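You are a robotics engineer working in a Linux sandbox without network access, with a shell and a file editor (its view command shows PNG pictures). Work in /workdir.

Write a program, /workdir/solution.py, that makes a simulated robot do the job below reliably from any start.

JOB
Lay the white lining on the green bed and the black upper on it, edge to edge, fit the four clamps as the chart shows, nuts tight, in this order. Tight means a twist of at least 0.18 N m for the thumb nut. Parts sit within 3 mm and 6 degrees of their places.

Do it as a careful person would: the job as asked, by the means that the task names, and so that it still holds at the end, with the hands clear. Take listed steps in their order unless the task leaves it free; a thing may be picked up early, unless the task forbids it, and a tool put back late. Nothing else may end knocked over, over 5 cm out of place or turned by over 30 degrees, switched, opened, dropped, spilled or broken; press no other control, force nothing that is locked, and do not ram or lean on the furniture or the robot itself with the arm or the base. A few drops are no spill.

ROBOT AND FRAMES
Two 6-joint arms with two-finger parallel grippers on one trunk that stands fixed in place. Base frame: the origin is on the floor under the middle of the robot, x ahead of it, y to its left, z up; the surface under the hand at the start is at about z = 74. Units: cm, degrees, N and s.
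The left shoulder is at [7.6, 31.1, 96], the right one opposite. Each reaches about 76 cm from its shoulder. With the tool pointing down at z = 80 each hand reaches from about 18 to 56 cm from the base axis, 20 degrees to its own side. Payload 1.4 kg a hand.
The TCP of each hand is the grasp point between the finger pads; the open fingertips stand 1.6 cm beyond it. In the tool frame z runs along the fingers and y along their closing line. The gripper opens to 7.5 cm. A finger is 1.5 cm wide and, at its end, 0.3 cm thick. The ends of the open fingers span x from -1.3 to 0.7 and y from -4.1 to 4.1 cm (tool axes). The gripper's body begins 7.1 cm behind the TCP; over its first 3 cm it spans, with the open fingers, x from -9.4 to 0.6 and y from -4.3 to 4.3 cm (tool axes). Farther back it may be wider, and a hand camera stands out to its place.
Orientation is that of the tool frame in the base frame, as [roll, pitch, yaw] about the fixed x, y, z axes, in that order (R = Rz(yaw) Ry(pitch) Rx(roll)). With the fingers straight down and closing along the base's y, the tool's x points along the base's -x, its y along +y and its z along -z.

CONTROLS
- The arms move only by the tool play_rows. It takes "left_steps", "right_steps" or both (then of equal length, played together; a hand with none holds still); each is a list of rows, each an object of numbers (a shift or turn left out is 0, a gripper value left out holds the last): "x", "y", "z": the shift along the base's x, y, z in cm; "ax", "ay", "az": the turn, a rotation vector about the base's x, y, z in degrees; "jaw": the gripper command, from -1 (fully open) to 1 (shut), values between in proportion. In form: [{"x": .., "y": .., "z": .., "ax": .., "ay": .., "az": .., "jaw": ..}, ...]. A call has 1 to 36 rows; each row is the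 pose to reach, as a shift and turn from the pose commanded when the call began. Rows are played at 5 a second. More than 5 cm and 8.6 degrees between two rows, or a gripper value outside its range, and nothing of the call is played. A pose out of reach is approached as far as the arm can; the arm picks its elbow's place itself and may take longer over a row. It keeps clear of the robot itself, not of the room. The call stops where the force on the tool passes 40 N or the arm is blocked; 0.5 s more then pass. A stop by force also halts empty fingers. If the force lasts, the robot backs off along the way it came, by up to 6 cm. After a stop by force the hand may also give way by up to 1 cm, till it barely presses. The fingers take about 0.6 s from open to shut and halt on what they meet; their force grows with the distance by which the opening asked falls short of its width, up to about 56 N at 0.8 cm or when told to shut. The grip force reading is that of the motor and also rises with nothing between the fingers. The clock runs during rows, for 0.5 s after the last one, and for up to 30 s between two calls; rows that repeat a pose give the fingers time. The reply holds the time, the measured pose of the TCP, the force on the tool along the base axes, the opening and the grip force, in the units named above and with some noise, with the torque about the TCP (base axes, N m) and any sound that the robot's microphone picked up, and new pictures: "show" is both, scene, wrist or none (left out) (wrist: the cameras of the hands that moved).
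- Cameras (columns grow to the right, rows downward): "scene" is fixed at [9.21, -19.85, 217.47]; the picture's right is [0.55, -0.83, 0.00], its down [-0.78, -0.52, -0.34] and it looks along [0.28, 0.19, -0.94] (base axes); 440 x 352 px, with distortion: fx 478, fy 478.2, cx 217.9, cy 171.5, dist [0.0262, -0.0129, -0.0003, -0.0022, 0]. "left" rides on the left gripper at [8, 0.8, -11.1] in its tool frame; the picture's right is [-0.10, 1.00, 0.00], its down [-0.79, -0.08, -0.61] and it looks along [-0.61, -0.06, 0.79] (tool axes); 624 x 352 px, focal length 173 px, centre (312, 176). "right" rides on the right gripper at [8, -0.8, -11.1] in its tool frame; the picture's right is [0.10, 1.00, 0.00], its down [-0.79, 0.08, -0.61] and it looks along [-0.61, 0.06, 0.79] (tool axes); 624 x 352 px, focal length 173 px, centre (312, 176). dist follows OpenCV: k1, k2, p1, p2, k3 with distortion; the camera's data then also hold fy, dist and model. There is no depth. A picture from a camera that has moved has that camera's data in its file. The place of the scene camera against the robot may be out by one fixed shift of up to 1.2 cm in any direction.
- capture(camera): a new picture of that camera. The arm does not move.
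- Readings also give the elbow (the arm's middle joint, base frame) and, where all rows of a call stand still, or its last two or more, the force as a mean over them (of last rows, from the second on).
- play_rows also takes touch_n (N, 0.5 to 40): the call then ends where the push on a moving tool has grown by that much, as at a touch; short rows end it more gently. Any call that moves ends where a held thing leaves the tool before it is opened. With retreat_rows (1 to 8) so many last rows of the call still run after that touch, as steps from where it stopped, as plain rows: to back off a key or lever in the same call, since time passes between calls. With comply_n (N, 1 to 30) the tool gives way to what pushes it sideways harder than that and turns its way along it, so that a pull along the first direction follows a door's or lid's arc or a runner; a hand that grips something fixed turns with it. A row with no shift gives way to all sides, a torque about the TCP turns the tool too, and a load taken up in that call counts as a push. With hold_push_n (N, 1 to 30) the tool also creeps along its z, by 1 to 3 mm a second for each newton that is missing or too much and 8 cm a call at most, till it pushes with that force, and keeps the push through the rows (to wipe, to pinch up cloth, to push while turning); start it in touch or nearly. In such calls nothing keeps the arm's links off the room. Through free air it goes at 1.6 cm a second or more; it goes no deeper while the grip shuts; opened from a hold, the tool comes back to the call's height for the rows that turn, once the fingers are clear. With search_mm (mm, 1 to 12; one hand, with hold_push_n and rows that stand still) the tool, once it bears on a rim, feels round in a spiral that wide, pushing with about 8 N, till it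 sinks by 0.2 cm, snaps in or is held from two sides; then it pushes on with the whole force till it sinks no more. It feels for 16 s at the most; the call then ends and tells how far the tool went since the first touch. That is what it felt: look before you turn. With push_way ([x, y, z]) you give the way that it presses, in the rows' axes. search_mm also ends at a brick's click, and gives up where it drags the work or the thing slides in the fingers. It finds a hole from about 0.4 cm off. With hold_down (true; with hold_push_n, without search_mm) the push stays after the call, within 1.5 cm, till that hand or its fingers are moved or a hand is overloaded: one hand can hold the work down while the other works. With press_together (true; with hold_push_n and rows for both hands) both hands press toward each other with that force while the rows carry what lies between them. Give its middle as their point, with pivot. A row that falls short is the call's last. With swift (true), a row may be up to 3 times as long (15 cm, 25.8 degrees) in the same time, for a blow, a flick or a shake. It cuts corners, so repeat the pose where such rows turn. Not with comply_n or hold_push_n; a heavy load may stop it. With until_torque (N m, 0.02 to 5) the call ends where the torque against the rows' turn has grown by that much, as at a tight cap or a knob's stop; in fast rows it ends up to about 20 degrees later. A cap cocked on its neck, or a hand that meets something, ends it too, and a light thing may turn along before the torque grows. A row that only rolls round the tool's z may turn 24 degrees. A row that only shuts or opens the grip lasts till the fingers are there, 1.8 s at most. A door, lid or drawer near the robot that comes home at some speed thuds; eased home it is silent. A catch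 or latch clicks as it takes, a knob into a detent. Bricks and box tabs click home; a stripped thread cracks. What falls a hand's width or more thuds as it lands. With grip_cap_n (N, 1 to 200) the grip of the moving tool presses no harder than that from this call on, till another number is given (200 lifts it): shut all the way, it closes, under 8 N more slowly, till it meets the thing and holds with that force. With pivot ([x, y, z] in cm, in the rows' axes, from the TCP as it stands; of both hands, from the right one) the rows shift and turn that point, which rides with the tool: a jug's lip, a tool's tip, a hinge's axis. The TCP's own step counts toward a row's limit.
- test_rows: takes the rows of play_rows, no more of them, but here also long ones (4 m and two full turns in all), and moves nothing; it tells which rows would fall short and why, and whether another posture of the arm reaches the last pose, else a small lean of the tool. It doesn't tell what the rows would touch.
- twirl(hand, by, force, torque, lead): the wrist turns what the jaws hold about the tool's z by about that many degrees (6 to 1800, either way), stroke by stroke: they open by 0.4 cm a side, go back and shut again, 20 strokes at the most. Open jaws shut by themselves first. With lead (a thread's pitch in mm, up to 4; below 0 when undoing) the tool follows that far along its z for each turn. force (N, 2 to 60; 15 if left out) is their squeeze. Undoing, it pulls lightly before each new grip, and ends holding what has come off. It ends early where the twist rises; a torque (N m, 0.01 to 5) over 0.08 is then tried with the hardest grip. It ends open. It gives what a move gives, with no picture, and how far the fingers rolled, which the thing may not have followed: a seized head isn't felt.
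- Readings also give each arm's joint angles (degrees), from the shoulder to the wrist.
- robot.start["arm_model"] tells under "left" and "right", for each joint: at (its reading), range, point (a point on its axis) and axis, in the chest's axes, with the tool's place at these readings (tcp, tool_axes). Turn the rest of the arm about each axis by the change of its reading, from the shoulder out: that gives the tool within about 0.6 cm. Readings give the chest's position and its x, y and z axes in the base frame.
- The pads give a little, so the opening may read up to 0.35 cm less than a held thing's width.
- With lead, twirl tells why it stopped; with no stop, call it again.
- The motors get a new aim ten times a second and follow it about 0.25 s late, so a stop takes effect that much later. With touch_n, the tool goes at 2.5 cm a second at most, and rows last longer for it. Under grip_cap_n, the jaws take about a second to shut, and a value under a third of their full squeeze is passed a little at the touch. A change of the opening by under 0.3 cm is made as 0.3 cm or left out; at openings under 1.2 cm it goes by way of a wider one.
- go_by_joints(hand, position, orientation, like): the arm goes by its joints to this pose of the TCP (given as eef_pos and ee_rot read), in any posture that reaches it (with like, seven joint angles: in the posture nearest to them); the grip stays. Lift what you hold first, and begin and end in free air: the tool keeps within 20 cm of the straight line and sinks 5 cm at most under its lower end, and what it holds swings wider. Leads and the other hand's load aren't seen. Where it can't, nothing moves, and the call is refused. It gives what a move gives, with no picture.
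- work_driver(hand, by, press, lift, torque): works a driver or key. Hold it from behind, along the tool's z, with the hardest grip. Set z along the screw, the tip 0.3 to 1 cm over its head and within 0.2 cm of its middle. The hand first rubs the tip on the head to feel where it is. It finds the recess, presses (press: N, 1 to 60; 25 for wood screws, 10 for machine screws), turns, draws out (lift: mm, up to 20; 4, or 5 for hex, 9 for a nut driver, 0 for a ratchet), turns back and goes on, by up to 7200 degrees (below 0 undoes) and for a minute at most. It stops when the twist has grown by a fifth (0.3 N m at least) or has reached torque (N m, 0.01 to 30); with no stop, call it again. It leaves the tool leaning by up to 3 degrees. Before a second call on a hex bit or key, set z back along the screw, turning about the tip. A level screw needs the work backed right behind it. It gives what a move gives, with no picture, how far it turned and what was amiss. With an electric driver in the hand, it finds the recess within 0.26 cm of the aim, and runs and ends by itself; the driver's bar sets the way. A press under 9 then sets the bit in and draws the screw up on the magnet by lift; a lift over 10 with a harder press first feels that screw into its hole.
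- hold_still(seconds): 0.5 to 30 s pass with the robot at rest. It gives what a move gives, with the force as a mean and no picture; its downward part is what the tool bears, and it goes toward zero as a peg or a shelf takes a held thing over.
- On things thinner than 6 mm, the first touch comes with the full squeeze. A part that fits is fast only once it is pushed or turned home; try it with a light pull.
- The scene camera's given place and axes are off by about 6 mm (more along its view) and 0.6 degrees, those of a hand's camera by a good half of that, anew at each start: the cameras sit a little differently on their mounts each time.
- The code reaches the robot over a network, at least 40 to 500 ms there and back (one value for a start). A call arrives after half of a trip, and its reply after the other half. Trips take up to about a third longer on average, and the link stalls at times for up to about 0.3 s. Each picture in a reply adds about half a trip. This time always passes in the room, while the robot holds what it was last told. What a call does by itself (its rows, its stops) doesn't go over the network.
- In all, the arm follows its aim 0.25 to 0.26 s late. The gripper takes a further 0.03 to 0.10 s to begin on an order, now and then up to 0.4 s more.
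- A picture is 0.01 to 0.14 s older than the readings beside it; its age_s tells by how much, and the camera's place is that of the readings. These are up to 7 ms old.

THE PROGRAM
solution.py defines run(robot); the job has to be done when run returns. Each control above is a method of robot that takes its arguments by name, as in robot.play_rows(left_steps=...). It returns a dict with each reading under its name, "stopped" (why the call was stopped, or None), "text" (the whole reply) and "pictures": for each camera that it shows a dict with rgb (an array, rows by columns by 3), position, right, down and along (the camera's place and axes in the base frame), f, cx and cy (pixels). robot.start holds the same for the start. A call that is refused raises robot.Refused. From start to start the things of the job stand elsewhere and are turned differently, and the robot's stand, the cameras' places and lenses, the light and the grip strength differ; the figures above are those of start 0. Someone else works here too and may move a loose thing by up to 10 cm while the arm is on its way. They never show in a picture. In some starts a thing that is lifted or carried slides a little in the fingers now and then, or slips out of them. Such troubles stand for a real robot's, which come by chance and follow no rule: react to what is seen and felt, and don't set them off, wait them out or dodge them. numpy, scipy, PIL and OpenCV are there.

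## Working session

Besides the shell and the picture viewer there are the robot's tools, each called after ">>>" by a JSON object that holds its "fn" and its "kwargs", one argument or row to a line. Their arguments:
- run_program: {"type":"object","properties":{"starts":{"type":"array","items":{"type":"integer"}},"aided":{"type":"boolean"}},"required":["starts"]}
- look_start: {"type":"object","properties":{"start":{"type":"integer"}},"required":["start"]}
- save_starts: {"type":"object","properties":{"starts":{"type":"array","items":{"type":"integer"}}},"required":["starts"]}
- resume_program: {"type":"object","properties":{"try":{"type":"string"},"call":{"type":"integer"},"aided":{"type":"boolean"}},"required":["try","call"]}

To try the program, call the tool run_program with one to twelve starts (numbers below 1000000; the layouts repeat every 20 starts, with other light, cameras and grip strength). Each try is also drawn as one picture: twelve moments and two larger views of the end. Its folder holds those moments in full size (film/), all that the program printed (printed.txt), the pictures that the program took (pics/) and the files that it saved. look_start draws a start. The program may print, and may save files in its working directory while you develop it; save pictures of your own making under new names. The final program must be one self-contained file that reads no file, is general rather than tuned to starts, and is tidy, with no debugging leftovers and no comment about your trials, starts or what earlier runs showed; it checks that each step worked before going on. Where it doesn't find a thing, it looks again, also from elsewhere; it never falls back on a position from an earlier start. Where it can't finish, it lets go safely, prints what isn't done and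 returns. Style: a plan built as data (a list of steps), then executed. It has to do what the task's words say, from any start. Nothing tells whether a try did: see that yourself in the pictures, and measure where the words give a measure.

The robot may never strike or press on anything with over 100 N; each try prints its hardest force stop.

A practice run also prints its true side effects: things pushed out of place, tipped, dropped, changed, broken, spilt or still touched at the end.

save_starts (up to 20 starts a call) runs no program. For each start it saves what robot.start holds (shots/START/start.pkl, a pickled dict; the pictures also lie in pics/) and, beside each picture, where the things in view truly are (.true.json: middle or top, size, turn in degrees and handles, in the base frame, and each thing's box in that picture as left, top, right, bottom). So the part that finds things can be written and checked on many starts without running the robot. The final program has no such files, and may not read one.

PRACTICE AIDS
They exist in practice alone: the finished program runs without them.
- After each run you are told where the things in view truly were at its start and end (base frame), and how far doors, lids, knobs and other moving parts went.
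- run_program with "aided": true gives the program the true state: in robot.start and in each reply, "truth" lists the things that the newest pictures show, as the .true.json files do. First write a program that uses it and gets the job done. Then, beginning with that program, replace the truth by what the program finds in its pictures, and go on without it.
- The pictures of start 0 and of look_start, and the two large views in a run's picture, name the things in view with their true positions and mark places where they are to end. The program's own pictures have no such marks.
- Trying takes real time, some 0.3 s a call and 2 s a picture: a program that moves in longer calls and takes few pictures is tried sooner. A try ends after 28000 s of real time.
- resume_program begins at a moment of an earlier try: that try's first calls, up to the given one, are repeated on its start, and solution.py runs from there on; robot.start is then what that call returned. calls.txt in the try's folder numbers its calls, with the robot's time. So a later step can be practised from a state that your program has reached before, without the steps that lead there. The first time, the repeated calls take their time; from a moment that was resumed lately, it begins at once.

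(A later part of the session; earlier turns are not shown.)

View /workdir/runs/088_start237/film.png

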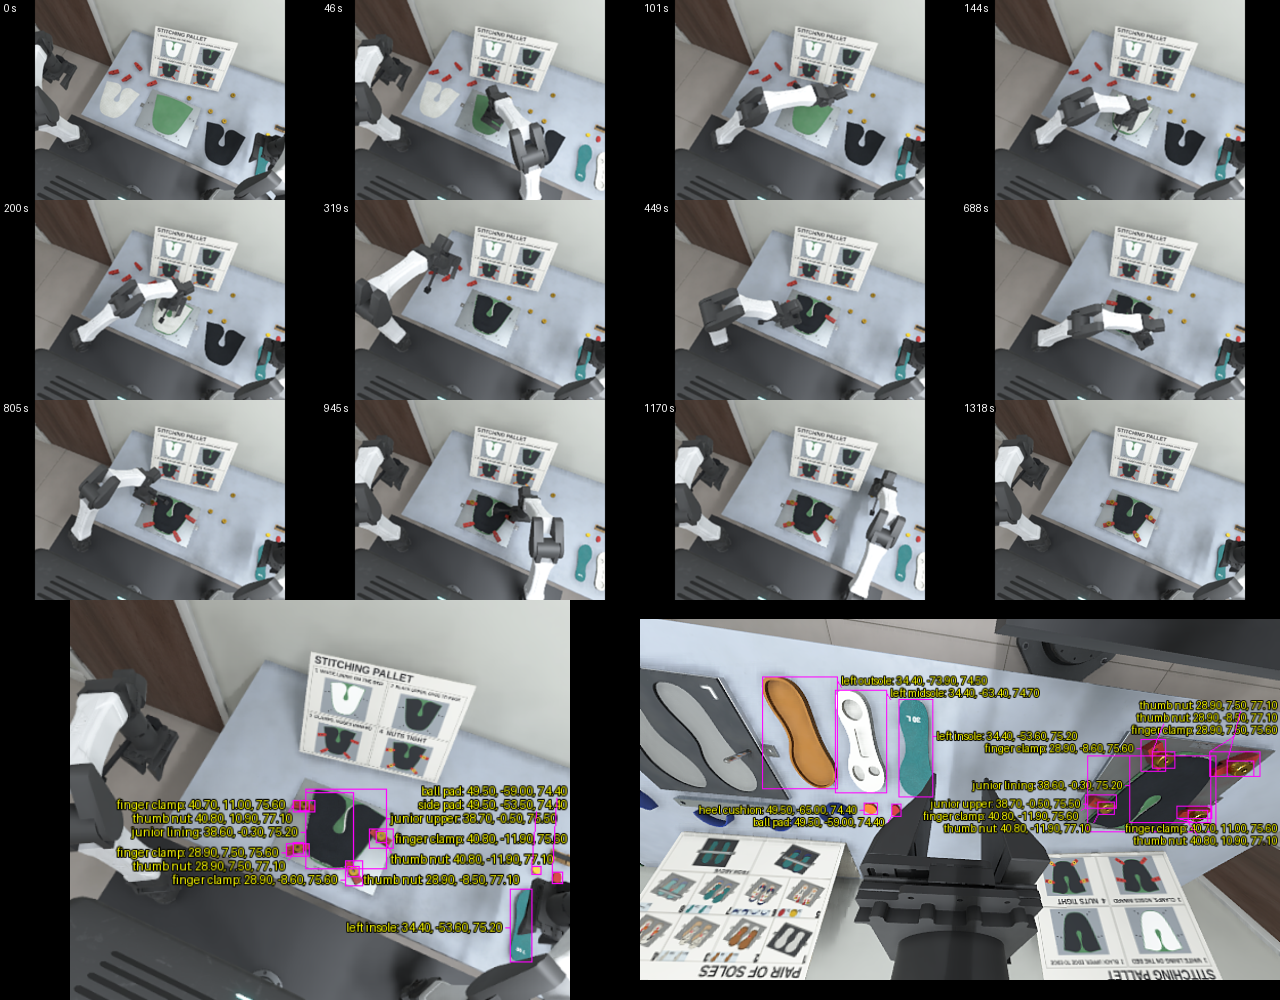

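>>> {"fn": "run_program", "kwargs": {
  "starts": [240,241,242,243,244,245,246,247,248,249]
}}

```text
start 240: the program ran to its end; ended at 1019 s after 414 calls; force stops 0; side effects: none; picture: runs/089_start240/film.png
truly, at the start (base frame, cm): junior lining middle [40.2, 31.0, 74.1], its own corners [[48.5, 20.1, 74.1], [48.5, 41.9, 74.1], [30.4, 35.8, 74.1], [30.4, 26.2, 74.1]], 100% lying open; junior upper middle [40.2, -32.0, 74.2], its own corners [[48.5, -42.9, 74.2], [48.5, -21.1, 74.2], [30.4, -27.2, 74.2], [30.4, -36.8, 74.2]], 100% lying open; finger clamp middle [55.5, 37.9, 74.8], turned -83.0 degrees; finger clamp middle [68.3, 33.4, 74.8], turned -142.0 degrees; finger clamp middle [62.4, 7.2, 74.8], turned 144.0 degrees; finger clamp middle [54.7, 21.6, 74.8], turned -54.0 degrees; thumb nut middle [55.5, -23.7, 74.7], turned -59.0 degrees; thumb nut middle [59.7, -44.7, 74.7], turned -146.0 degrees; thumb nut middle [64.9, -9.4, 74.7], turned -104.0 degrees; thumb nut middle [52.1, -35.3, 74.7], turned 144.0 degrees
truly, at the end (base frame, cm): junior lining middle [43.7, -0.5, 75.2], its own corners [[51.8, -11.3, 75.2], [52.1, 10.4, 75.2], [34.0, 4.1, 75.2], [33.9, -5.1, 75.2]], 100% lying open; junior upper middle [43.7, -0.6, 75.5], its own corners [[51.9, -11.6, 75.5], [51.9, 10.5, 75.5], [33.9, 4.1, 75.4], [33.9, -5.1, 75.5]], 100% lying open; finger clamp middle [45.7, 11.1, 75.6], turned 101.0 degrees; finger clamp middle [33.8, -8.6, 75.6], turned -127.0 degrees; finger clamp middle [33.9, 7.5, 75.6], turned 127.0 degrees; finger clamp middle [45.7, -11.9, 75.6], turned -100.0 degrees; thumb nut middle [45.8, 10.9, 77.1], turned 163.0 degrees; thumb nut middle [33.9, -8.5, 77.1], turned -38.0 degrees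; thumb nut middle [33.9, 7.5, 77.1], turned -12.0 degrees; thumb nut middle [45.8, -11.9, 77.1], turned 180.0 degrees; left insole middle [39.4, -53.6, 75.2], turned -90.0 degrees; left midsole middle [39.4, -63.4, 74.7], turned -90.0 degrees; side pad middle [54.5, -53.5, 74.4], turned -90.0 degrees; left outsole middle [39.4, -73.9, 74.5], turned -90.0 degrees; heel cushion middle [54.5, -65.0, 74.4], turned -90.0 degrees; shank middle [60.7, -59.0, 75.2], turned 0.0 degrees
Done: find the pallet.
Done: find the chart.
Done: calibrate the left arm.
Done: calibrate the right arm.
Done: lay the lining.
Done: lay the upper.
Done: find the clamps and nuts.
Done: fit the heel left clamp.
Done: fit the heel right clamp.
Done: fit the toe left clamp.
Done: fit the toe right clamp.
Done: fit the heel left nut.
Done: fit the heel right nut.
Done: fit the toe left nut.
Done: fit the toe right nut.
Done: take the hands clear.

start 241: the program ran to its end; ended at 1130 s after 403 calls; force stops 0; side effects: none; picture: runs/089_start241/film.png
truly, at the start (base frame, cm): junior lining middle [30.2, 31.0, 74.1], its own corners [[38.5, 20.1, 74.1], [38.5, 41.9, 74.1], [20.4, 35.8, 74.1], [20.4, 26.2, 74.1]], 100% lying open; junior upper middle [30.2, -32.0, 74.2], its own corners [[38.5, -42.9, 74.2], [38.5, -21.1, 74.2], [20.4, -27.2, 74.2], [20.4, -36.8, 74.2]], 100% lying open; finger clamp middle [63.4, 26.4, 74.8], turned -21.0 degrees; finger clamp middle [52.5, 20.3, 74.8], turned 63.0 degrees; finger clamp middle [51.6, 8.1, 74.8], turned -14.0 degrees; finger clamp middle [45.0, 29.9, 74.8], turned -56.0 degrees; thumb nut middle [41.8, -21.4, 74.7], turned 72.0 degrees; thumb nut middle [51.4, -5.8, 74.7], turned -49.0 degrees; thumb nut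 middle [43.7, -37.9, 74.7], turned 90.0 degrees; thumb nut middle [54.7, -39.3, 74.7], turned -81.0 degrees; chart middle [67.0, -1.8, 87.3], turned -92.0 degrees
truly, at the end (base frame, cm): junior lining middle [33.6, -0.5, 75.2], its own corners [[41.8, -11.3, 75.2], [42.1, 10.3, 75.2], [24.1, 4.1, 75.2], [23.9, -5.1, 75.2]], 100% lying open; junior upper middle [33.8, -0.5, 75.5], its own corners [[42.0, -11.5, 75.5], [42.1, 10.3, 75.5], [24.1, 4.3, 75.4], [24.0, -5.1, 75.5]], 100% lying open; finger clamp middle [23.8, -8.6, 75.6], turned -128.0 degrees; finger clamp middle [35.7, 11.0, 75.6], turned 100.0 degrees; finger clamp middle [23.9, 7.6, 75.6], turned 128.0 degrees; finger clamp middle [35.8, -11.9, 75.6], turned -101.0 degrees; thumb nut middle [35.8, 10.9, 77.1], turned -165.0 degrees; thumb nut middle [35.8, -11.9, 77.1], turned -68.0 degrees; thumb nut middle [23.9, 7.5, 77.1], turned 162.0 degrees; thumb nut middle [23.9, -8.5, 77.1], turned -106.0 degrees; left insole middle [29.4, -53.7, 75.2], turned -90.0 degrees; insole rest middle [29.3, -53.7, 74.5], turned -90.0 degrees; left midsole middle [29.4, -63.5, 74.7], turned -90.0 degrees; side pad middle [44.5, -53.5, 74.4], turned -90.0 degrees; ball pad middle [44.5, -59.0, 74.4], turned -90.0 degrees; heel cushion middle [44.5, -65.0, 74.4], turned -90.0 degrees
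Done: find the pallet.
Done: find the chart.
Done: calibrate the left arm.
Done: calibrate the right arm.
Done: lay the lining.
Done: lay the upper.
Done: find the clamps and nuts.
Done: fit the heel left clamp.
Done: fit the heel right clamp.
Done: fit the toe left clamp.
A clamp has slipped out of the fingers.
Done: fit the toe right clamp.
Done: fit the heel left nut.
Done: fit the heel right nut.
Done: fit the toe left nut.
Done: fit the toe right nut.
Done: take the hands clear.

start 242: the program ran to its end; ended at 1251 s after 492 calls; force stops 0; side effects: none; picture: runs/089_start242/film.png
truly, at the start (base frame, cm): junior lining middle [40.2, 21.0, 74.1], its own corners [[48.5, 10.1, 74.1], [48.5, 31.9, 74.1], [30.4, 25.8, 74.1], [30.4, 16.2, 74.1]], 100% lying open; junior upper middle [40.2, -42.0, 74.2], its own corners [[48.5, -52.9, 74.2], [48.5, -31.1, 74.2], [30.4, -37.2, 74.2], [30.4, -46.8, 74.2]], 100% lying open; finger clamp middle [59.7, -0.6, 74.8], turned -104.0 degrees; finger clamp middle [53.9, 18.8, 74.8], turned 162.0 degrees; finger clamp middle [74.8, 23.6, 74.8], turned 68.0 degrees; finger clamp middle [58.4, 11.9, 74.8], turned 11.0 degrees; thumb nut middle [69.1, -46.5, 74.7], turned 69.0 degrees; thumb nut middle [55.6, -29.5, 74.7], turned -82.0 degrees; thumb nut middle [54.4, -52.5, 74.7], turned 59.0 degrees; thumb nut middle [59.7, -22.3, 74.7], turned -123.0 degrees; left insole middle [39.3, -63.7, 75.2], turned -90.0 degrees; insole rest middle [39.3, -63.7, 74.5], turned -90.0 degrees
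truly, at the end (base frame, cm): junior lining middle [43.6, -10.6, 75.2], its own corners [[52.0, -21.3, 75.2], [51.7, 0.5, 75.2], [33.9, -6.2, 75.2], [34.0, -15.4, 75.2]], 100% lying open; junior upper middle [43.6, -10.5, 75.5], its own corners [[51.7, -21.4, 75.5], [51.8, 0.5, 75.5], [33.8, -5.8, 75.4], [33.9, -15.0, 75.5]], 100% lying open; finger clamp middle [33.9, -2.4, 75.6], turned 128.0 degrees; finger clamp middle [45.7, 1.0, 75.6], turned 100.0 degrees; finger clamp middle [33.8, -18.6, 75.6], turned -128.0 degrees; finger clamp middle [45.7, -22.0, 75.6], turned -101.0 degrees; thumb nut middle [33.9, -18.5, 77.1], turned 161.0 degrees; thumb nut middle [45.8, 0.9, 77.1], turned 65.0 degrees; thumb nut middle [33.9, -2.5, 77.1], turned -8.0 degrees; thumb nut middle [45.8, -21.9, 77.1], turned 80.0 degrees; left insole middle [39.3, -63.7, 75.2], turned -90.0 degrees; left midsole middle [39.3, -73.5, 74.7], turned -90.0 degrees; side pad middle [54.5, -63.5, 74.4], turned -90.0 degrees; ball pad middle [54.5, -69.0, 74.4], turned -90.0 degrees
Done: find the pallet.
Done: find the chart.
Done: calibrate the left arm.
Done: calibrate the right arm.
Done: lay the lining.
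Done: lay the upper.
Done: find the clamps and nuts.
Done: fit the heel left clamp.
Done: fit the heel right clamp.
Done: fit the toe left clamp.
Done: fit the toe right clamp.
Done: fit the heel left nut.
Done: fit the heel right nut.
Done: fit the toe left nut.
Done: fit the toe right nut.
Done: take the hands clear.

start 243: the program ran to its end; ended at 1068 s after 426 calls; force stops 0; side effects: none; picture: runs/089_start243/film.png
truly, at the start (base frame, cm): junior lining middle [40.2, 31.0, 74.1], its own corners [[48.5, 20.1, 74.1], [48.5, 41.9, 74.1], [30.4, 35.8, 74.1], [30.4, 26.2, 74.1]], 100% lying open; junior upper middle [40.2, -32.0, 74.2], its own corners [[48.5, -42.9, 74.2], [48.5, -21.1, 74.2], [30.4, -27.2, 74.2], [30.4, -36.8, 74.2]], 100% lying open; finger clamp middle [58.0, 8.2, 74.8], turned 61.0 degrees; finger clamp middle [52.8, 32.4, 74.8], turned 101.0 degrees; finger clamp middle [76.4, 34.4, 74.8], turned -61.0 degrees; finger clamp middle [62.8, 34.7, 74.8], turned -92.0 degrees; thumb nut middle [38.6, -46.8, 74.7], turned -60.0 degrees; thumb nut middle [58.1, -18.2, 74.7], turned -63.0 degrees; thumb nut middle [59.8, -31.9, 74.7], turned -108.0 degrees; thumb nut middle [54.5, -37.0, 74.7], turned 166.0 degrees
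truly, at the end (base frame, cm): junior lining middle [43.7, -0.5, 75.2], its own corners [[51.9, -11.4, 75.2], [52.0, 10.4, 75.2], [34.1, 4.1, 75.2], [33.9, -5.1, 75.2]], 100% lying open; junior upper middle [43.7, -0.6, 75.5], its own corners [[52.1, -11.5, 75.5], [51.8, 10.5, 75.5], [33.9, 3.9, 75.4], [34.1, -5.3, 75.4]], 100% lying open; finger clamp middle [45.7, -12.0, 75.6], turned -100.0 degrees; finger clamp middle [45.7, 11.0, 75.6], turned 100.0 degrees; finger clamp middle [33.9, -8.6, 75.6], turned -129.0 degrees; finger clamp middle [33.8, 7.6, 75.6], turned 127.0 degrees; thumb nut middle [33.9, -8.5, 77.1], turned 63.0 degrees; thumb nut middle [45.8, 10.9, 77.1], turned 150.0 degrees; thumb nut middle [45.8, -11.9, 77.1], turned -119.0 degrees; thumb nut middle [33.9, 7.5, 77.1], turned 52.0 degrees; left insole middle [39.4, -53.6, 75.2], turned -90.0 degrees; left midsole middle [39.4, -63.4, 74.7], turned -90.0 degrees; side pad middle [54.5, -53.5, 74.4], turned -90.0 degrees; ball pad middle [54.5, -59.0, 74.4], turned -90.0 degrees; left outsole middle [39.4, -73.9, 74.5], turned -90.0 degrees; heel cushion middle [54.5, -65.0, 74.4], turned -90.0 degrees
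Done: find the pallet.
Done: find the chart.
Done: calibrate the left arm.
Done: calibrate the right arm.
Done: lay the lining.
Done: lay the upper.
Done: find the clamps and nuts.
Done: fit the heel left clamp.
Done: fit the heel right clamp.
Done: fit the toe left clamp.
Done: fit the toe right clamp.
Done: fit the heel left nut.
Done: fit the heel right nut.
Done: fit the toe left nut.
Done: fit the toe right nut.
Done: take the hands clear.

start 244: the program ran to its end; ended at 1076 s after 444 calls; force stops 0; side effects: none; picture: runs/089_start244/film.png
truly, at the start (base frame, cm): junior lining middle [30.2, 21.0, 74.1], its own corners [[38.5, 10.1, 74.1], [38.5, 31.9, 74.1], [20.4, 25.8, 74.1], [20.4, 16.2, 74.1]], 100% lying open; junior upper middle [30.2, -42.0, 74.2], its own corners [[38.5, -52.9, 74.2], [38.5, -31.1, 74.2], [20.4, -37.2, 74.2], [20.4, -46.8, 74.2]], 100% lying open; finger clamp middle [50.9, 13.8, 74.8], turned -56.0 degrees; finger clamp middle [46.2, 6.6, 74.8], turned -24.0 degrees; finger clamp middle [49.3, -0.3, 74.8], turned 155.0 degrees; finger clamp middle [52.3, 25.5, 74.8], turned -8.0 degrees; thumb nut middle [53.3, -43.4, 74.7], turned -58.0 degrees; thumb nut middle [42.9, -50.1, 74.7], turned 81.0 degrees; thumb nut middle [45.1, -32.4, 74.7], turned -63.0 degrees; thumb nut middle [44.7, -44.1, 74.7], turned 134.0 degrees; chart middle [65.0, -13.7, 87.3], turned -91.0 degrees; left insole middle [29.3, -63.7, 75.2], turned -90.0 degrees; insole rest middle [29.3, -63.7, 74.5], turned -90.0 degrees
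truly, at the end (base frame, cm): junior lining middle [33.6, -10.5, 75.2], its own corners [[41.9, -21.4, 75.2], [41.7, 0.6, 75.2], [24.0, -6.3, 75.2], [24.0, -15.3, 75.2]], 100% lying open; junior upper middle [33.7, -10.5, 75.5], its own corners [[41.9, -21.3, 75.5], [41.9, 0.5, 75.5], [24.0, -5.8, 75.4], [24.0, -15.2, 75.4]], 100% lying open; finger clamp middle [23.9, -2.4, 75.6], turned 127.0 degrees; finger clamp middle [23.9, -18.6, 75.6], turned -129.0 degrees; finger clamp middle [35.7, 1.0, 75.6], turned 100.0 degrees; finger clamp middle [35.8, -22.0, 75.6], turned -102.0 degrees; thumb nut middle [23.9, -18.5, 77.1], turned 141.0 degrees; thumb nut middle [23.9, -2.5, 77.1], turned 136.0 degrees; thumb nut middle [35.8, 0.9, 77.1], turned 157.0 degrees; thumb nut middle [35.8, -21.9, 77.1], turned -118.0 degrees; left insole middle [29.3, -63.7, 75.2], turned -90.0 degrees; insole rest middle [29.3, -63.7, 74.5], turned -90.0 degrees; side pad middle [44.5, -63.5, 74.4], turned -90.0 degrees; left midsole middle [29.3, -73.5, 74.7], turned -90.0 degrees; ball pad middle [44.5, -69.0, 74.4], turned -90.0 degrees; shank middle [50.7, -69.0, 75.2], turned 0.0 degrees
Done: find the pallet.
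Done: find the chart.
Done: calibrate the left arm.
Done: calibrate the right arm.
Done: lay the lining.
Done: lay the upper.
Done: find the clamps and nuts.
Done: fit the heel left clamp.
Done: fit the heel right clamp.
Done: fit the toe left clamp.
Done: fit the toe right clamp.
Done: fit the heel left nut.
Done: fit the heel right nut.
Done: fit the toe left nut.
Done: fit the toe right nut.
Done: take the hands clear.

start 245: the program ran to its end; ended at 1033 s after 441 calls; force stops 0; side effects: none; picture: runs/089_start245/film.png
truly, at the start (base frame, cm): junior lining middle [30.2, 31.0, 74.1], its own corners [[38.5, 20.1, 74.1], [38.5, 41.9, 74.1], [20.4, 35.8, 74.1], [20.4, 26.2, 74.1]], 100% lying open; junior upper middle [30.2, -32.0, 74.2], its own corners [[38.5, -42.9, 74.2], [38.5, -21.1, 74.2], [20.4, -27.2, 74.2], [20.4, -36.8, 74.2]], 100% lying open; finger clamp middle [47.4, 28.2, 74.8], turned -158.0 degrees; finger clamp middle [60.1, 33.9, 74.8], turned -39.0 degrees; finger clamp middle [50.2, 11.6, 74.8], turned 162.0 degrees; finger clamp middle [51.6, 35.3, 74.8], turned -139.0 degrees; thumb nut middle [46.7, -6.4, 74.7], turned 44.0 degrees; thumb nut middle [50.3, -41.6, 74.7], turned -121.0 degrees; thumb nut middle [48.7, -30.0, 74.7], turned -43.0 degrees; thumb nut middle [50.4, -24.4, 74.7], turned 163.0 degrees; chart middle [66.7, -1.3, 87.3], turned -86.0 degrees
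truly, at the end (base frame, cm): junior lining middle [33.7, -0.3, 75.2], its own corners [[41.9, -11.1, 75.2], [42.1, 10.4, 75.2], [24.1, 4.2, 75.2], [24.0, -5.0, 75.2]], 100% lying open; junior upper middle [33.7, -0.5, 75.5], its own corners [[41.8, -11.6, 75.5], [42.1, 10.4, 75.5], [24.0, 4.3, 75.4], [24.0, -4.9, 75.5]], 100% lying open; finger clamp middle [23.8, 7.6, 75.6], turned 127.0 degrees; finger clamp middle [35.8, -11.9, 75.6], turned -102.0 degrees; finger clamp middle [35.7, 11.0, 75.6], turned 101.0 degrees; finger clamp middle [23.8, -8.5, 75.6], turned -126.0 degrees; thumb nut middle [35.8, 10.9, 77.1], turned 112.0 degrees; thumb nut middle [23.9, -8.5, 77.1], turned -118.0 degrees; thumb nut middle [23.9, 7.5, 77.1], turned -28.0 degrees; thumb nut middle [35.8, -11.9, 77.1], turned -154.0 degrees; left insole middle [29.3, -53.7, 75.2], turned -90.0 degrees; side pad middle [44.5, -53.5, 74.4], turned -90.0 degrees; left midsole middle [29.3, -63.5, 74.7], turned -90.0 degrees; ball pad middle [44.5, -59.0, 74.4], turned -90.0 degrees; shank middle [50.7, -59.0, 75.2], turned 0.0 degrees; heel cushion middle [44.5, -65.0, 74.4], turned -90.0 degrees
Done: find the pallet.
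Done: find the chart.
Done: calibrate the left arm.
Done: calibrate the right arm.
Done: lay the lining.
Done: lay the upper.
Done: find the clamps and nuts.
Done: fit the heel left clamp.
Done: fit the heel right clamp.
Done: fit the toe left clamp.
Done: fit the toe right clamp.
Done: fit the heel left nut.
Done: fit the heel right nut.
Done: fit the toe left nut.
Done: fit the toe right nut.
Done: take the hands clear.

start 246: the program ran to its end; ended at 1075 s after 452 calls; force stops 0; side effects: none; picture: runs/089_start246/film.png
truly, at the start (base frame, cm): junior lining middle [35.2, 31.0, 74.1], its own corners [[43.5, 20.1, 74.1], [43.5, 41.9, 74.1], [25.4, 35.8, 74.1], [25.4, 26.2, 74.1]], 100% lying open; junior upper middle [35.2, -32.0, 74.2], its own corners [[43.5, -42.9, 74.2], [43.5, -21.1, 74.2], [25.4, -27.2, 74.2], [25.4, -36.8, 74.2]], 100% lying open; finger clamp middle [54.3, 26.6, 74.8], turned 153.0 degrees; finger clamp middle [56.5, 4.0, 74.8], turned 73.0 degrees; finger clamp middle [48.0, 29.6, 74.8], turned -98.0 degrees; finger clamp middle [58.1, 13.3, 74.8], turned 94.0 degrees; thumb nut middle [62.1, -36.5, 74.7], turned -95.0 degrees; thumb nut middle [54.3, -10.9, 74.7], turned -20.0 degrees; thumb nut middle [58.5, -28.2, 74.7], turned 129.0 degrees; thumb nut middle [53.5, -28.3, 74.7], turned -175.0 degrees; left insole middle [34.4, -53.6, 75.2], turned -90.0 degrees; left midsole middle [34.4, -63.4, 74.7], turned -90.0 degrees; side pad middle [49.5, -53.5, 74.4], turned -90.0 degrees; ball pad middle [49.5, -59.0, 74.4], turned -90.0 degrees; left outsole middle [34.4, -73.9, 74.5], turned -90.0 degrees; heel cushion middle [49.5, -65.0, 74.4], turned -90.0 degrees
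truly, at the end (base frame, cm): junior lining middle [38.7, -0.5, 75.2], its own corners [[46.8, -11.4, 75.2], [47.1, 10.3, 75.2], [29.1, 4.1, 75.2], [28.9, -5.1, 75.2]], 100% lying open; junior upper middle [38.8, -0.6, 75.5], its own corners [[47.0, -11.6, 75.5], [47.1, 10.3, 75.5], [29.1, 4.2, 75.4], [29.0, -5.2, 75.4]], 100% lying open; finger clamp middle [40.8, 11.1, 75.6], turned 101.0 degrees; finger clamp middle [28.8, -8.5, 75.6], turned -128.0 degrees; finger clamp middle [40.7, -11.9, 75.6], turned -101.0 degrees; finger clamp middle [28.9, 7.6, 75.6], turned 128.0 degrees; thumb nut middle [28.9, -8.5, 77.1], turned 7.0 degrees; thumb nut middle [40.8, 10.9, 77.1], turned 156.0 degrees; thumb nut middle [28.9, 7.5, 77.1], turned -92.0 degrees; thumb nut middle [40.8, -11.9, 77.1], turned -45.0 degrees; left insole middle [34.4, -53.6, 75.2], turned -90.0 degrees; left midsole middle [34.4, -63.4, 74.7], turned -90.0 degrees; side pad middle [49.5, -53.5, 74.4], turned -90.0 degrees; ball pad middle [49.5, -59.0, 74.4], turned -90.0 degrees; heel cushion middle [49.5, -65.0, 74.4], turned -90.0 degrees; left outsole middle [34.4, -73.9, 74.5], turned -90.0 degrees
Done: find the pallet.
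Done: find the chart.
Done: calibrate the left arm.
Done: calibrate the right arm.
Done: lay the lining.
Done: lay the upper.
Done: find the clamps and nuts.
Done: fit the heel left clamp.
Done: fit the heel right clamp.
Done: fit the toe left clamp.
Done: fit the toe right clamp.
Done: fit the heel left nut.
Done: fit the heel right nut.
Done: fit the toe left nut.
Done: fit the toe right nut.
Done: take the hands clear.

start 247: the program ran to its end; ended at 1117 s after 444 calls; force stops 0; side effects: none; picture: runs/089_start247/film.png
truly, at the start (base frame, cm): junior lining middle [35.2, 26.0, 74.1], its own corners [[43.5, 15.1, 74.1], [43.5, 36.9, 74.1], [25.4, 30.8, 74.1], [25.4, 21.2, 74.1]], 100% lying open; junior upper middle [35.2, -37.0, 74.2], its own corners [[43.5, -47.9, 74.2], [43.5, -26.1, 74.2], [25.4, -32.2, 74.2], [25.4, -41.8, 74.2]], 100% lying open; finger clamp middle [49.7, 18.2, 74.8], turned -6.0 degrees; finger clamp middle [55.3, 12.1, 74.8], turned 151.0 degrees; finger clamp middle [53.5, 28.5, 74.8], turned 158.0 degrees; finger clamp middle [55.9, -10.2, 74.8], turned -102.0 degrees; thumb nut middle [70.8, -33.3, 74.7], turned -28.0 degrees; thumb nut middle [55.9, -37.7, 74.7], turned -115.0 degrees; thumb nut middle [47.4, -46.4, 74.7], turned 154.0 degrees; thumb nut middle [56.7, -20.7, 74.7], turned 149.0 degrees; chart middle [70.4, -5.5, 87.3], turned -90.0 degrees; left insole middle [34.3, -58.7, 75.2], turned -90.0 degrees; insole rest middle [34.3, -58.7, 74.5], turned -90.0 degrees
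truly, at the end (base frame, cm): junior lining middle [38.7, -5.5, 75.2], its own corners [[47.0, -16.2, 75.2], [47.1, 5.2, 75.2], [29.0, -0.9, 75.2], [28.9, -10.3, 75.2]], 100% lying open; junior upper middle [38.7, -5.5, 75.5], its own corners [[46.8, -16.5, 75.5], [47.1, 5.4, 75.5], [29.0, -0.6, 75.4], [28.9, -10.0, 75.5]], 100% lying open; finger clamp middle [28.9, -13.6, 75.6], turned -129.0 degrees; finger clamp middle [40.7, 6.1, 75.6], turned 101.0 degrees; finger clamp middle [28.9, 2.7, 75.6], turned 128.0 degrees; finger clamp middle [40.7, -17.0, 75.6], turned -100.0 degrees; thumb nut middle [28.9, -13.5, 77.1], turned 79.0 degrees; thumb nut middle [40.8, 5.9, 77.1], turned -20.0 degrees; thumb nut middle [40.8, -16.9, 77.1], turned 168.0 degrees; thumb nut middle [28.9, 2.5, 77.1], turned 169.0 degrees; left insole middle [34.3, -58.7, 75.2], turned -90.0 degrees; insole rest middle [34.3, -58.7, 74.5], turned -90.0 degrees; left midsole middle [34.3, -68.5, 74.7], turned -90.0 degrees; side pad middle [49.5, -58.5, 74.4], turned -90.0 degrees; ball pad middle [49.5, -64.0, 74.4], turned -90.0 degrees; shank middle [55.7, -64.0, 75.2], turned 0.0 degrees
Done: find the pallet.
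Done: find the chart.
Done: calibrate the left arm.
Done: calibrate the right arm.
Done: lay the lining.
Done: lay the upper.
Done: find the clamps and nuts.
Done: fit the heel left clamp.
Done: fit the heel right clamp.
Done: fit the toe left clamp.
Done: fit the toe right clamp.
Done: fit the heel left nut.
Done: fit the heel right nut.
Done: fit the toe left nut.
Done: fit the toe right nut.
Done: take the hands clear.

start 248: the program ran to its end; ended at 1016 s after 410 calls; force stops 0; side effects: none; picture: runs/089_start248/film.png
truly, at the start (base frame, cm): junior lining middle [30.2, 21.0, 74.1], its own corners [[38.5, 10.1, 74.1], [38.5, 31.9, 74.1], [20.4, 25.8, 74.1], [20.4, 16.2, 74.1]], 100% lying open; junior upper middle [30.2, -42.0, 74.2], its own corners [[38.5, -52.9, 74.2], [38.5, -31.1, 74.2], [20.4, -37.2, 74.2], [20.4, -46.8, 74.2]], 100% lying open; finger clamp middle [49.1, 12.5, 74.8], turned -64.0 degrees; finger clamp middle [41.6, 10.3, 74.8], turned -83.0 degrees; finger clamp middle [46.8, 24.3, 74.8], turned -72.0 degrees; finger clamp middle [52.4, 0.7, 74.8], turned 100.0 degrees; thumb nut middle [55.9, -41.1, 74.7], turned 1.0 degrees; thumb nut middle [45.5, -54.0, 74.7], turned -179.0 degrees; thumb nut middle [52.0, -28.5, 74.7], turned -19.0 degrees; thumb nut middle [49.3, -43.6, 74.7], turned 54.0 degrees; left insole middle [29.3, -63.7, 75.2], turned -90.0 degrees; left midsole middle [29.3, -73.5, 74.7], turned -90.0 degrees; side pad middle [44.5, -63.5, 74.4], turned -90.0 degrees; ball pad middle [44.5, -69.0, 74.4], turned -90.0 degrees; heel cushion middle [44.5, -75.0, 74.4], turned -90.0 degrees; shank middle [50.7, -69.0, 75.2], turned 0.0 degrees
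truly, at the end (base frame, cm): junior lining middle [33.7, -10.5, 75.2], its own corners [[42.0, -21.2, 75.2], [41.8, 0.3, 75.2], [24.0, -5.9, 75.2], [23.9, -15.2, 75.2]], 100% lying open; junior upper middle [33.8, -10.5, 75.5], its own corners [[42.0, -21.5, 75.5], [42.0, 0.5, 75.6], [24.0, -5.8, 75.4], [24.1, -15.1, 75.5]], 100% lying open; finger clamp middle [23.9, -18.6, 75.6], turned -128.0 degrees; finger clamp middle [35.8, -22.0, 75.6], turned -101.0 degrees; finger clamp middle [35.7, 1.0, 75.6], turned 100.0 degrees; finger clamp middle [23.9, -2.4, 75.6], turned 128.0 degrees; thumb nut middle [23.9, -18.5, 77.1], turned 180.0 degrees; thumb nut middle [35.8, -21.9, 77.1], turned -116.0 degrees; thumb nut middle [23.9, -2.5, 77.1], turned 143.0 degrees; thumb nut middle [35.8, 0.9, 77.1], turned 99.0 degrees; left insole middle [29.3, -63.7, 75.2], turned -90.0 degrees; insole rest middle [29.3, -63.7, 74.5], turned -90.0 degrees; side pad middle [44.5, -63.5, 74.4], turned -90.0 degrees; left midsole middle [29.3, -73.5, 74.7], turned -90.0 degrees; ball pad middle [44.5, -69.0, 74.4], turned -90.0 degrees; shank middle [50.7, -69.0, 75.2], turned 0.0 degrees
Done: find the pallet.
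Done: find the chart.
Done: calibrate the left arm.
Done: calibrate the right arm.
Done: lay the lining.
Done: lay the upper.
Done: find the clamps and nuts.
Done: fit the heel left clamp.
Done: fit the heel right clamp.
Done: fit the toe left clamp.
Done: fit the toe right clamp.
Done: fit the heel left nut.
Done: fit the heel right nut.
Done: fit the toe left nut.
Done: fit the toe right nut.
Done: take the hands clear.

start 249: the program ran to its end; ended at 1079 s after 439 calls; force stops 0; side effects: none; picture: runs/089_start249/film.png
truly, at the start (base frame, cm): junior lining middle [35.2, 31.0, 74.1], its own corners [[43.5, 20.1, 74.1], [43.5, 41.9, 74.1], [25.4, 35.8, 74.1], [25.4, 26.2, 74.1]], 100% lying open; junior upper middle [35.2, -32.0, 74.2], its own corners [[43.5, -42.9, 74.2], [43.5, -21.1, 74.2], [25.4, -27.2, 74.2], [25.4, -36.8, 74.2]], 100% lying open; finger clamp middle [73.6, 35.1, 74.8], turned -17.0 degrees; finger clamp middle [52.3, 24.2, 74.8], turned 68.0 degrees; finger clamp middle [62.3, 30.8, 74.8], turned -13.0 degrees; finger clamp middle [55.2, -0.3, 74.8], turned 108.0 degrees; thumb nut middle [46.5, -19.7, 74.7], turned -112.0 degrees; thumb nut middle [54.7, -12.5, 74.7], turned -142.0 degrees; thumb nut middle [63.6, -32.8, 74.7], turned 15.0 degrees; thumb nut middle [55.8, -18.6, 74.7], turned 140.0 degrees; left insole middle [34.3, -53.7, 75.2], turned -90.0 degrees; left midsole middle [34.3, -63.5, 74.7], turned -90.0 degrees; side pad middle [49.5, -53.5, 74.4], turned -90.0 degrees; ball pad middle [49.5, -59.0, 74.4], turned -90.0 degrees; left outsole middle [34.3, -74.0, 74.5], turned -90.0 degrees; heel cushion middle [49.5, -65.0, 74.4], turned -90.0 degrees
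truly, at the end (base frame, cm): junior lining middle [38.7, -0.3, 75.2], its own corners [[46.8, -11.2, 75.2], [47.1, 10.5, 75.2], [29.2, 4.2, 75.2], [29.0, -5.0, 75.2]], 100% lying open; junior upper middle [38.7, -0.4, 75.5], its own corners [[46.9, -11.5, 75.5], [47.0, 10.3, 75.5], [29.0, 4.4, 75.4], [28.9, -5.0, 75.5]], 100% lying open; finger clamp middle [28.8, -8.6, 75.6], turned -127.0 degrees; finger clamp middle [40.7, 11.0, 75.6], turned 100.0 degrees; finger clamp middle [40.8, -12.0, 75.6], turned -102.0 degrees; finger clamp middle [28.9, 7.6, 75.6], turned 127.0 degrees; thumb nut middle [40.8, 10.9, 77.1], turned 23.0 degrees; thumb nut middle [40.8, -11.9, 77.1], turned 60.0 degrees; thumb nut middle [28.9, -8.5, 77.1], turned 171.0 degrees; thumb nut middle [28.9, 7.5, 77.1], turned 16.0 degrees; left insole middle [34.3, -53.7, 75.2], turned -90.0 degrees; left midsole middle [34.3, -63.5, 74.7], turned -90.0 degrees; side pad middle [49.5, -53.5, 74.4], turned -90.0 degrees; ball pad middle [49.5, -59.0, 74.4], turned -90.0 degrees; left outsole middle [34.3, -74.0, 74.5], turned -90.0 degrees; heel cushion middle [49.5, -65.0, 74.4], turned -90.0 degrees
Done: find the pallet.
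Done: find the chart.
Done: calibrate the left arm.
Done: calibrate the right arm.
Done: lay the lining.
Done: lay the upper.
Done: find the clamps and nuts.
Done: fit the heel left clamp.
Done: fit the heel right clamp.
Done: fit the toe left clamp.
Done: fit the toe right clamp.
Done: fit the heel left nut.
Done: fit the heel right nut.
Done: fit the toe left nut.
Done: fit the toe right nut.
Done: take the hands clear.
```

```bash
cd /workdir; cmp solution.py final_v3.py && cmp solution.py runs/089_start249/solution.py && echo same; grep -nE "open\(|pickle|truth|os\.|\.load|imwrite|start [0-9]" solution.py; grep -c "slipped" runs/08[89]_start*/printed.txt | grep -v ":0"; grep -h "may be more\|Giving\|Trying\|force" runs/08[89]_start*/printed.txt; wc -l solution.py
```

```text
same
runs/088_start232/printed.txt:1
runs/088_start233/printed.txt:2
runs/088_start236/printed.txt:2
runs/089_start241/printed.txt:1
A move has stopped on force, at 1178 s.
2490 solution.py
```

View /workdir/runs/089_start243/film.png

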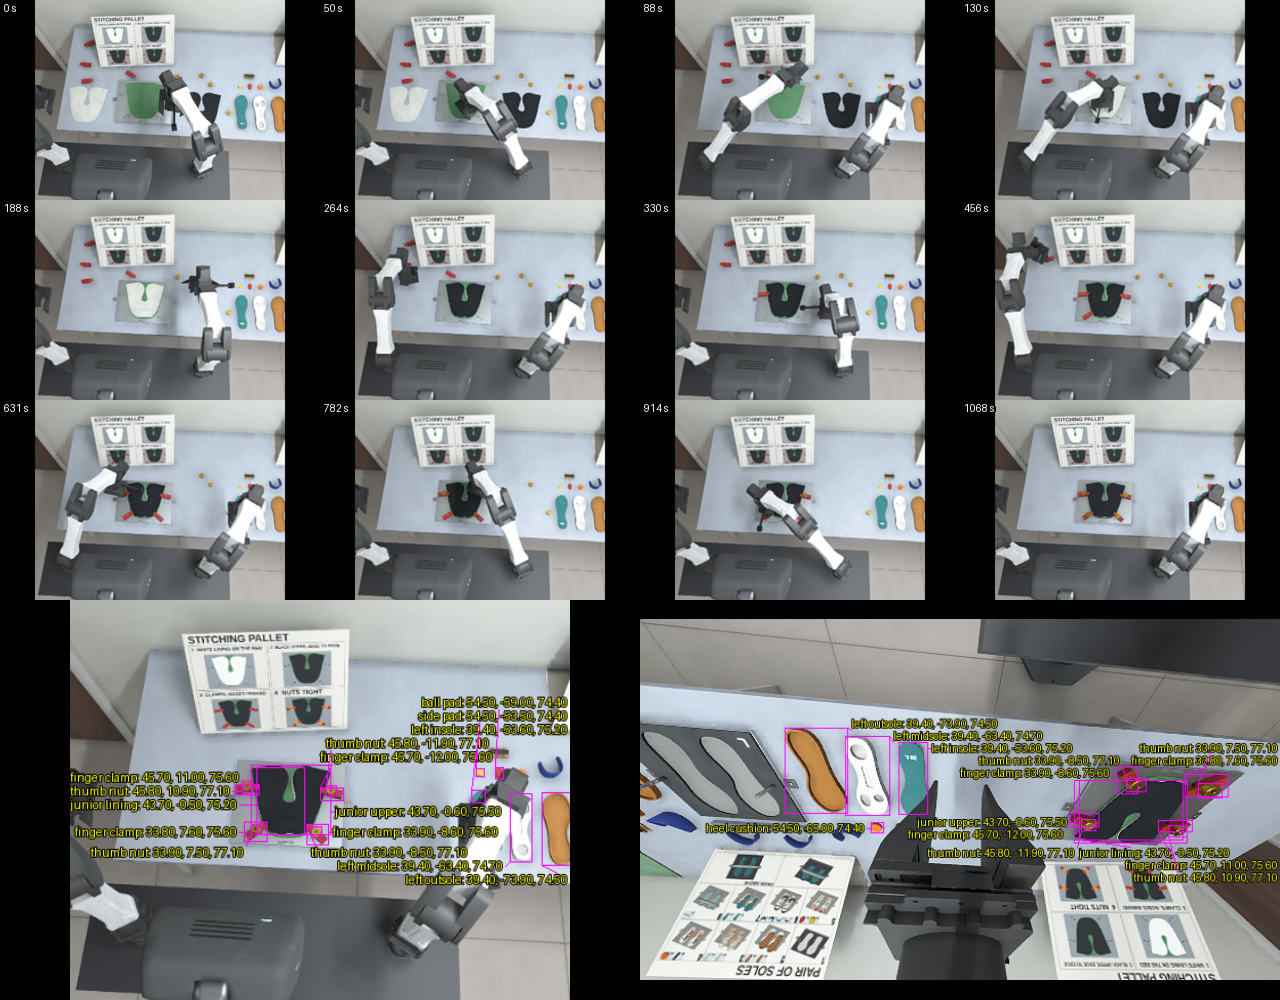

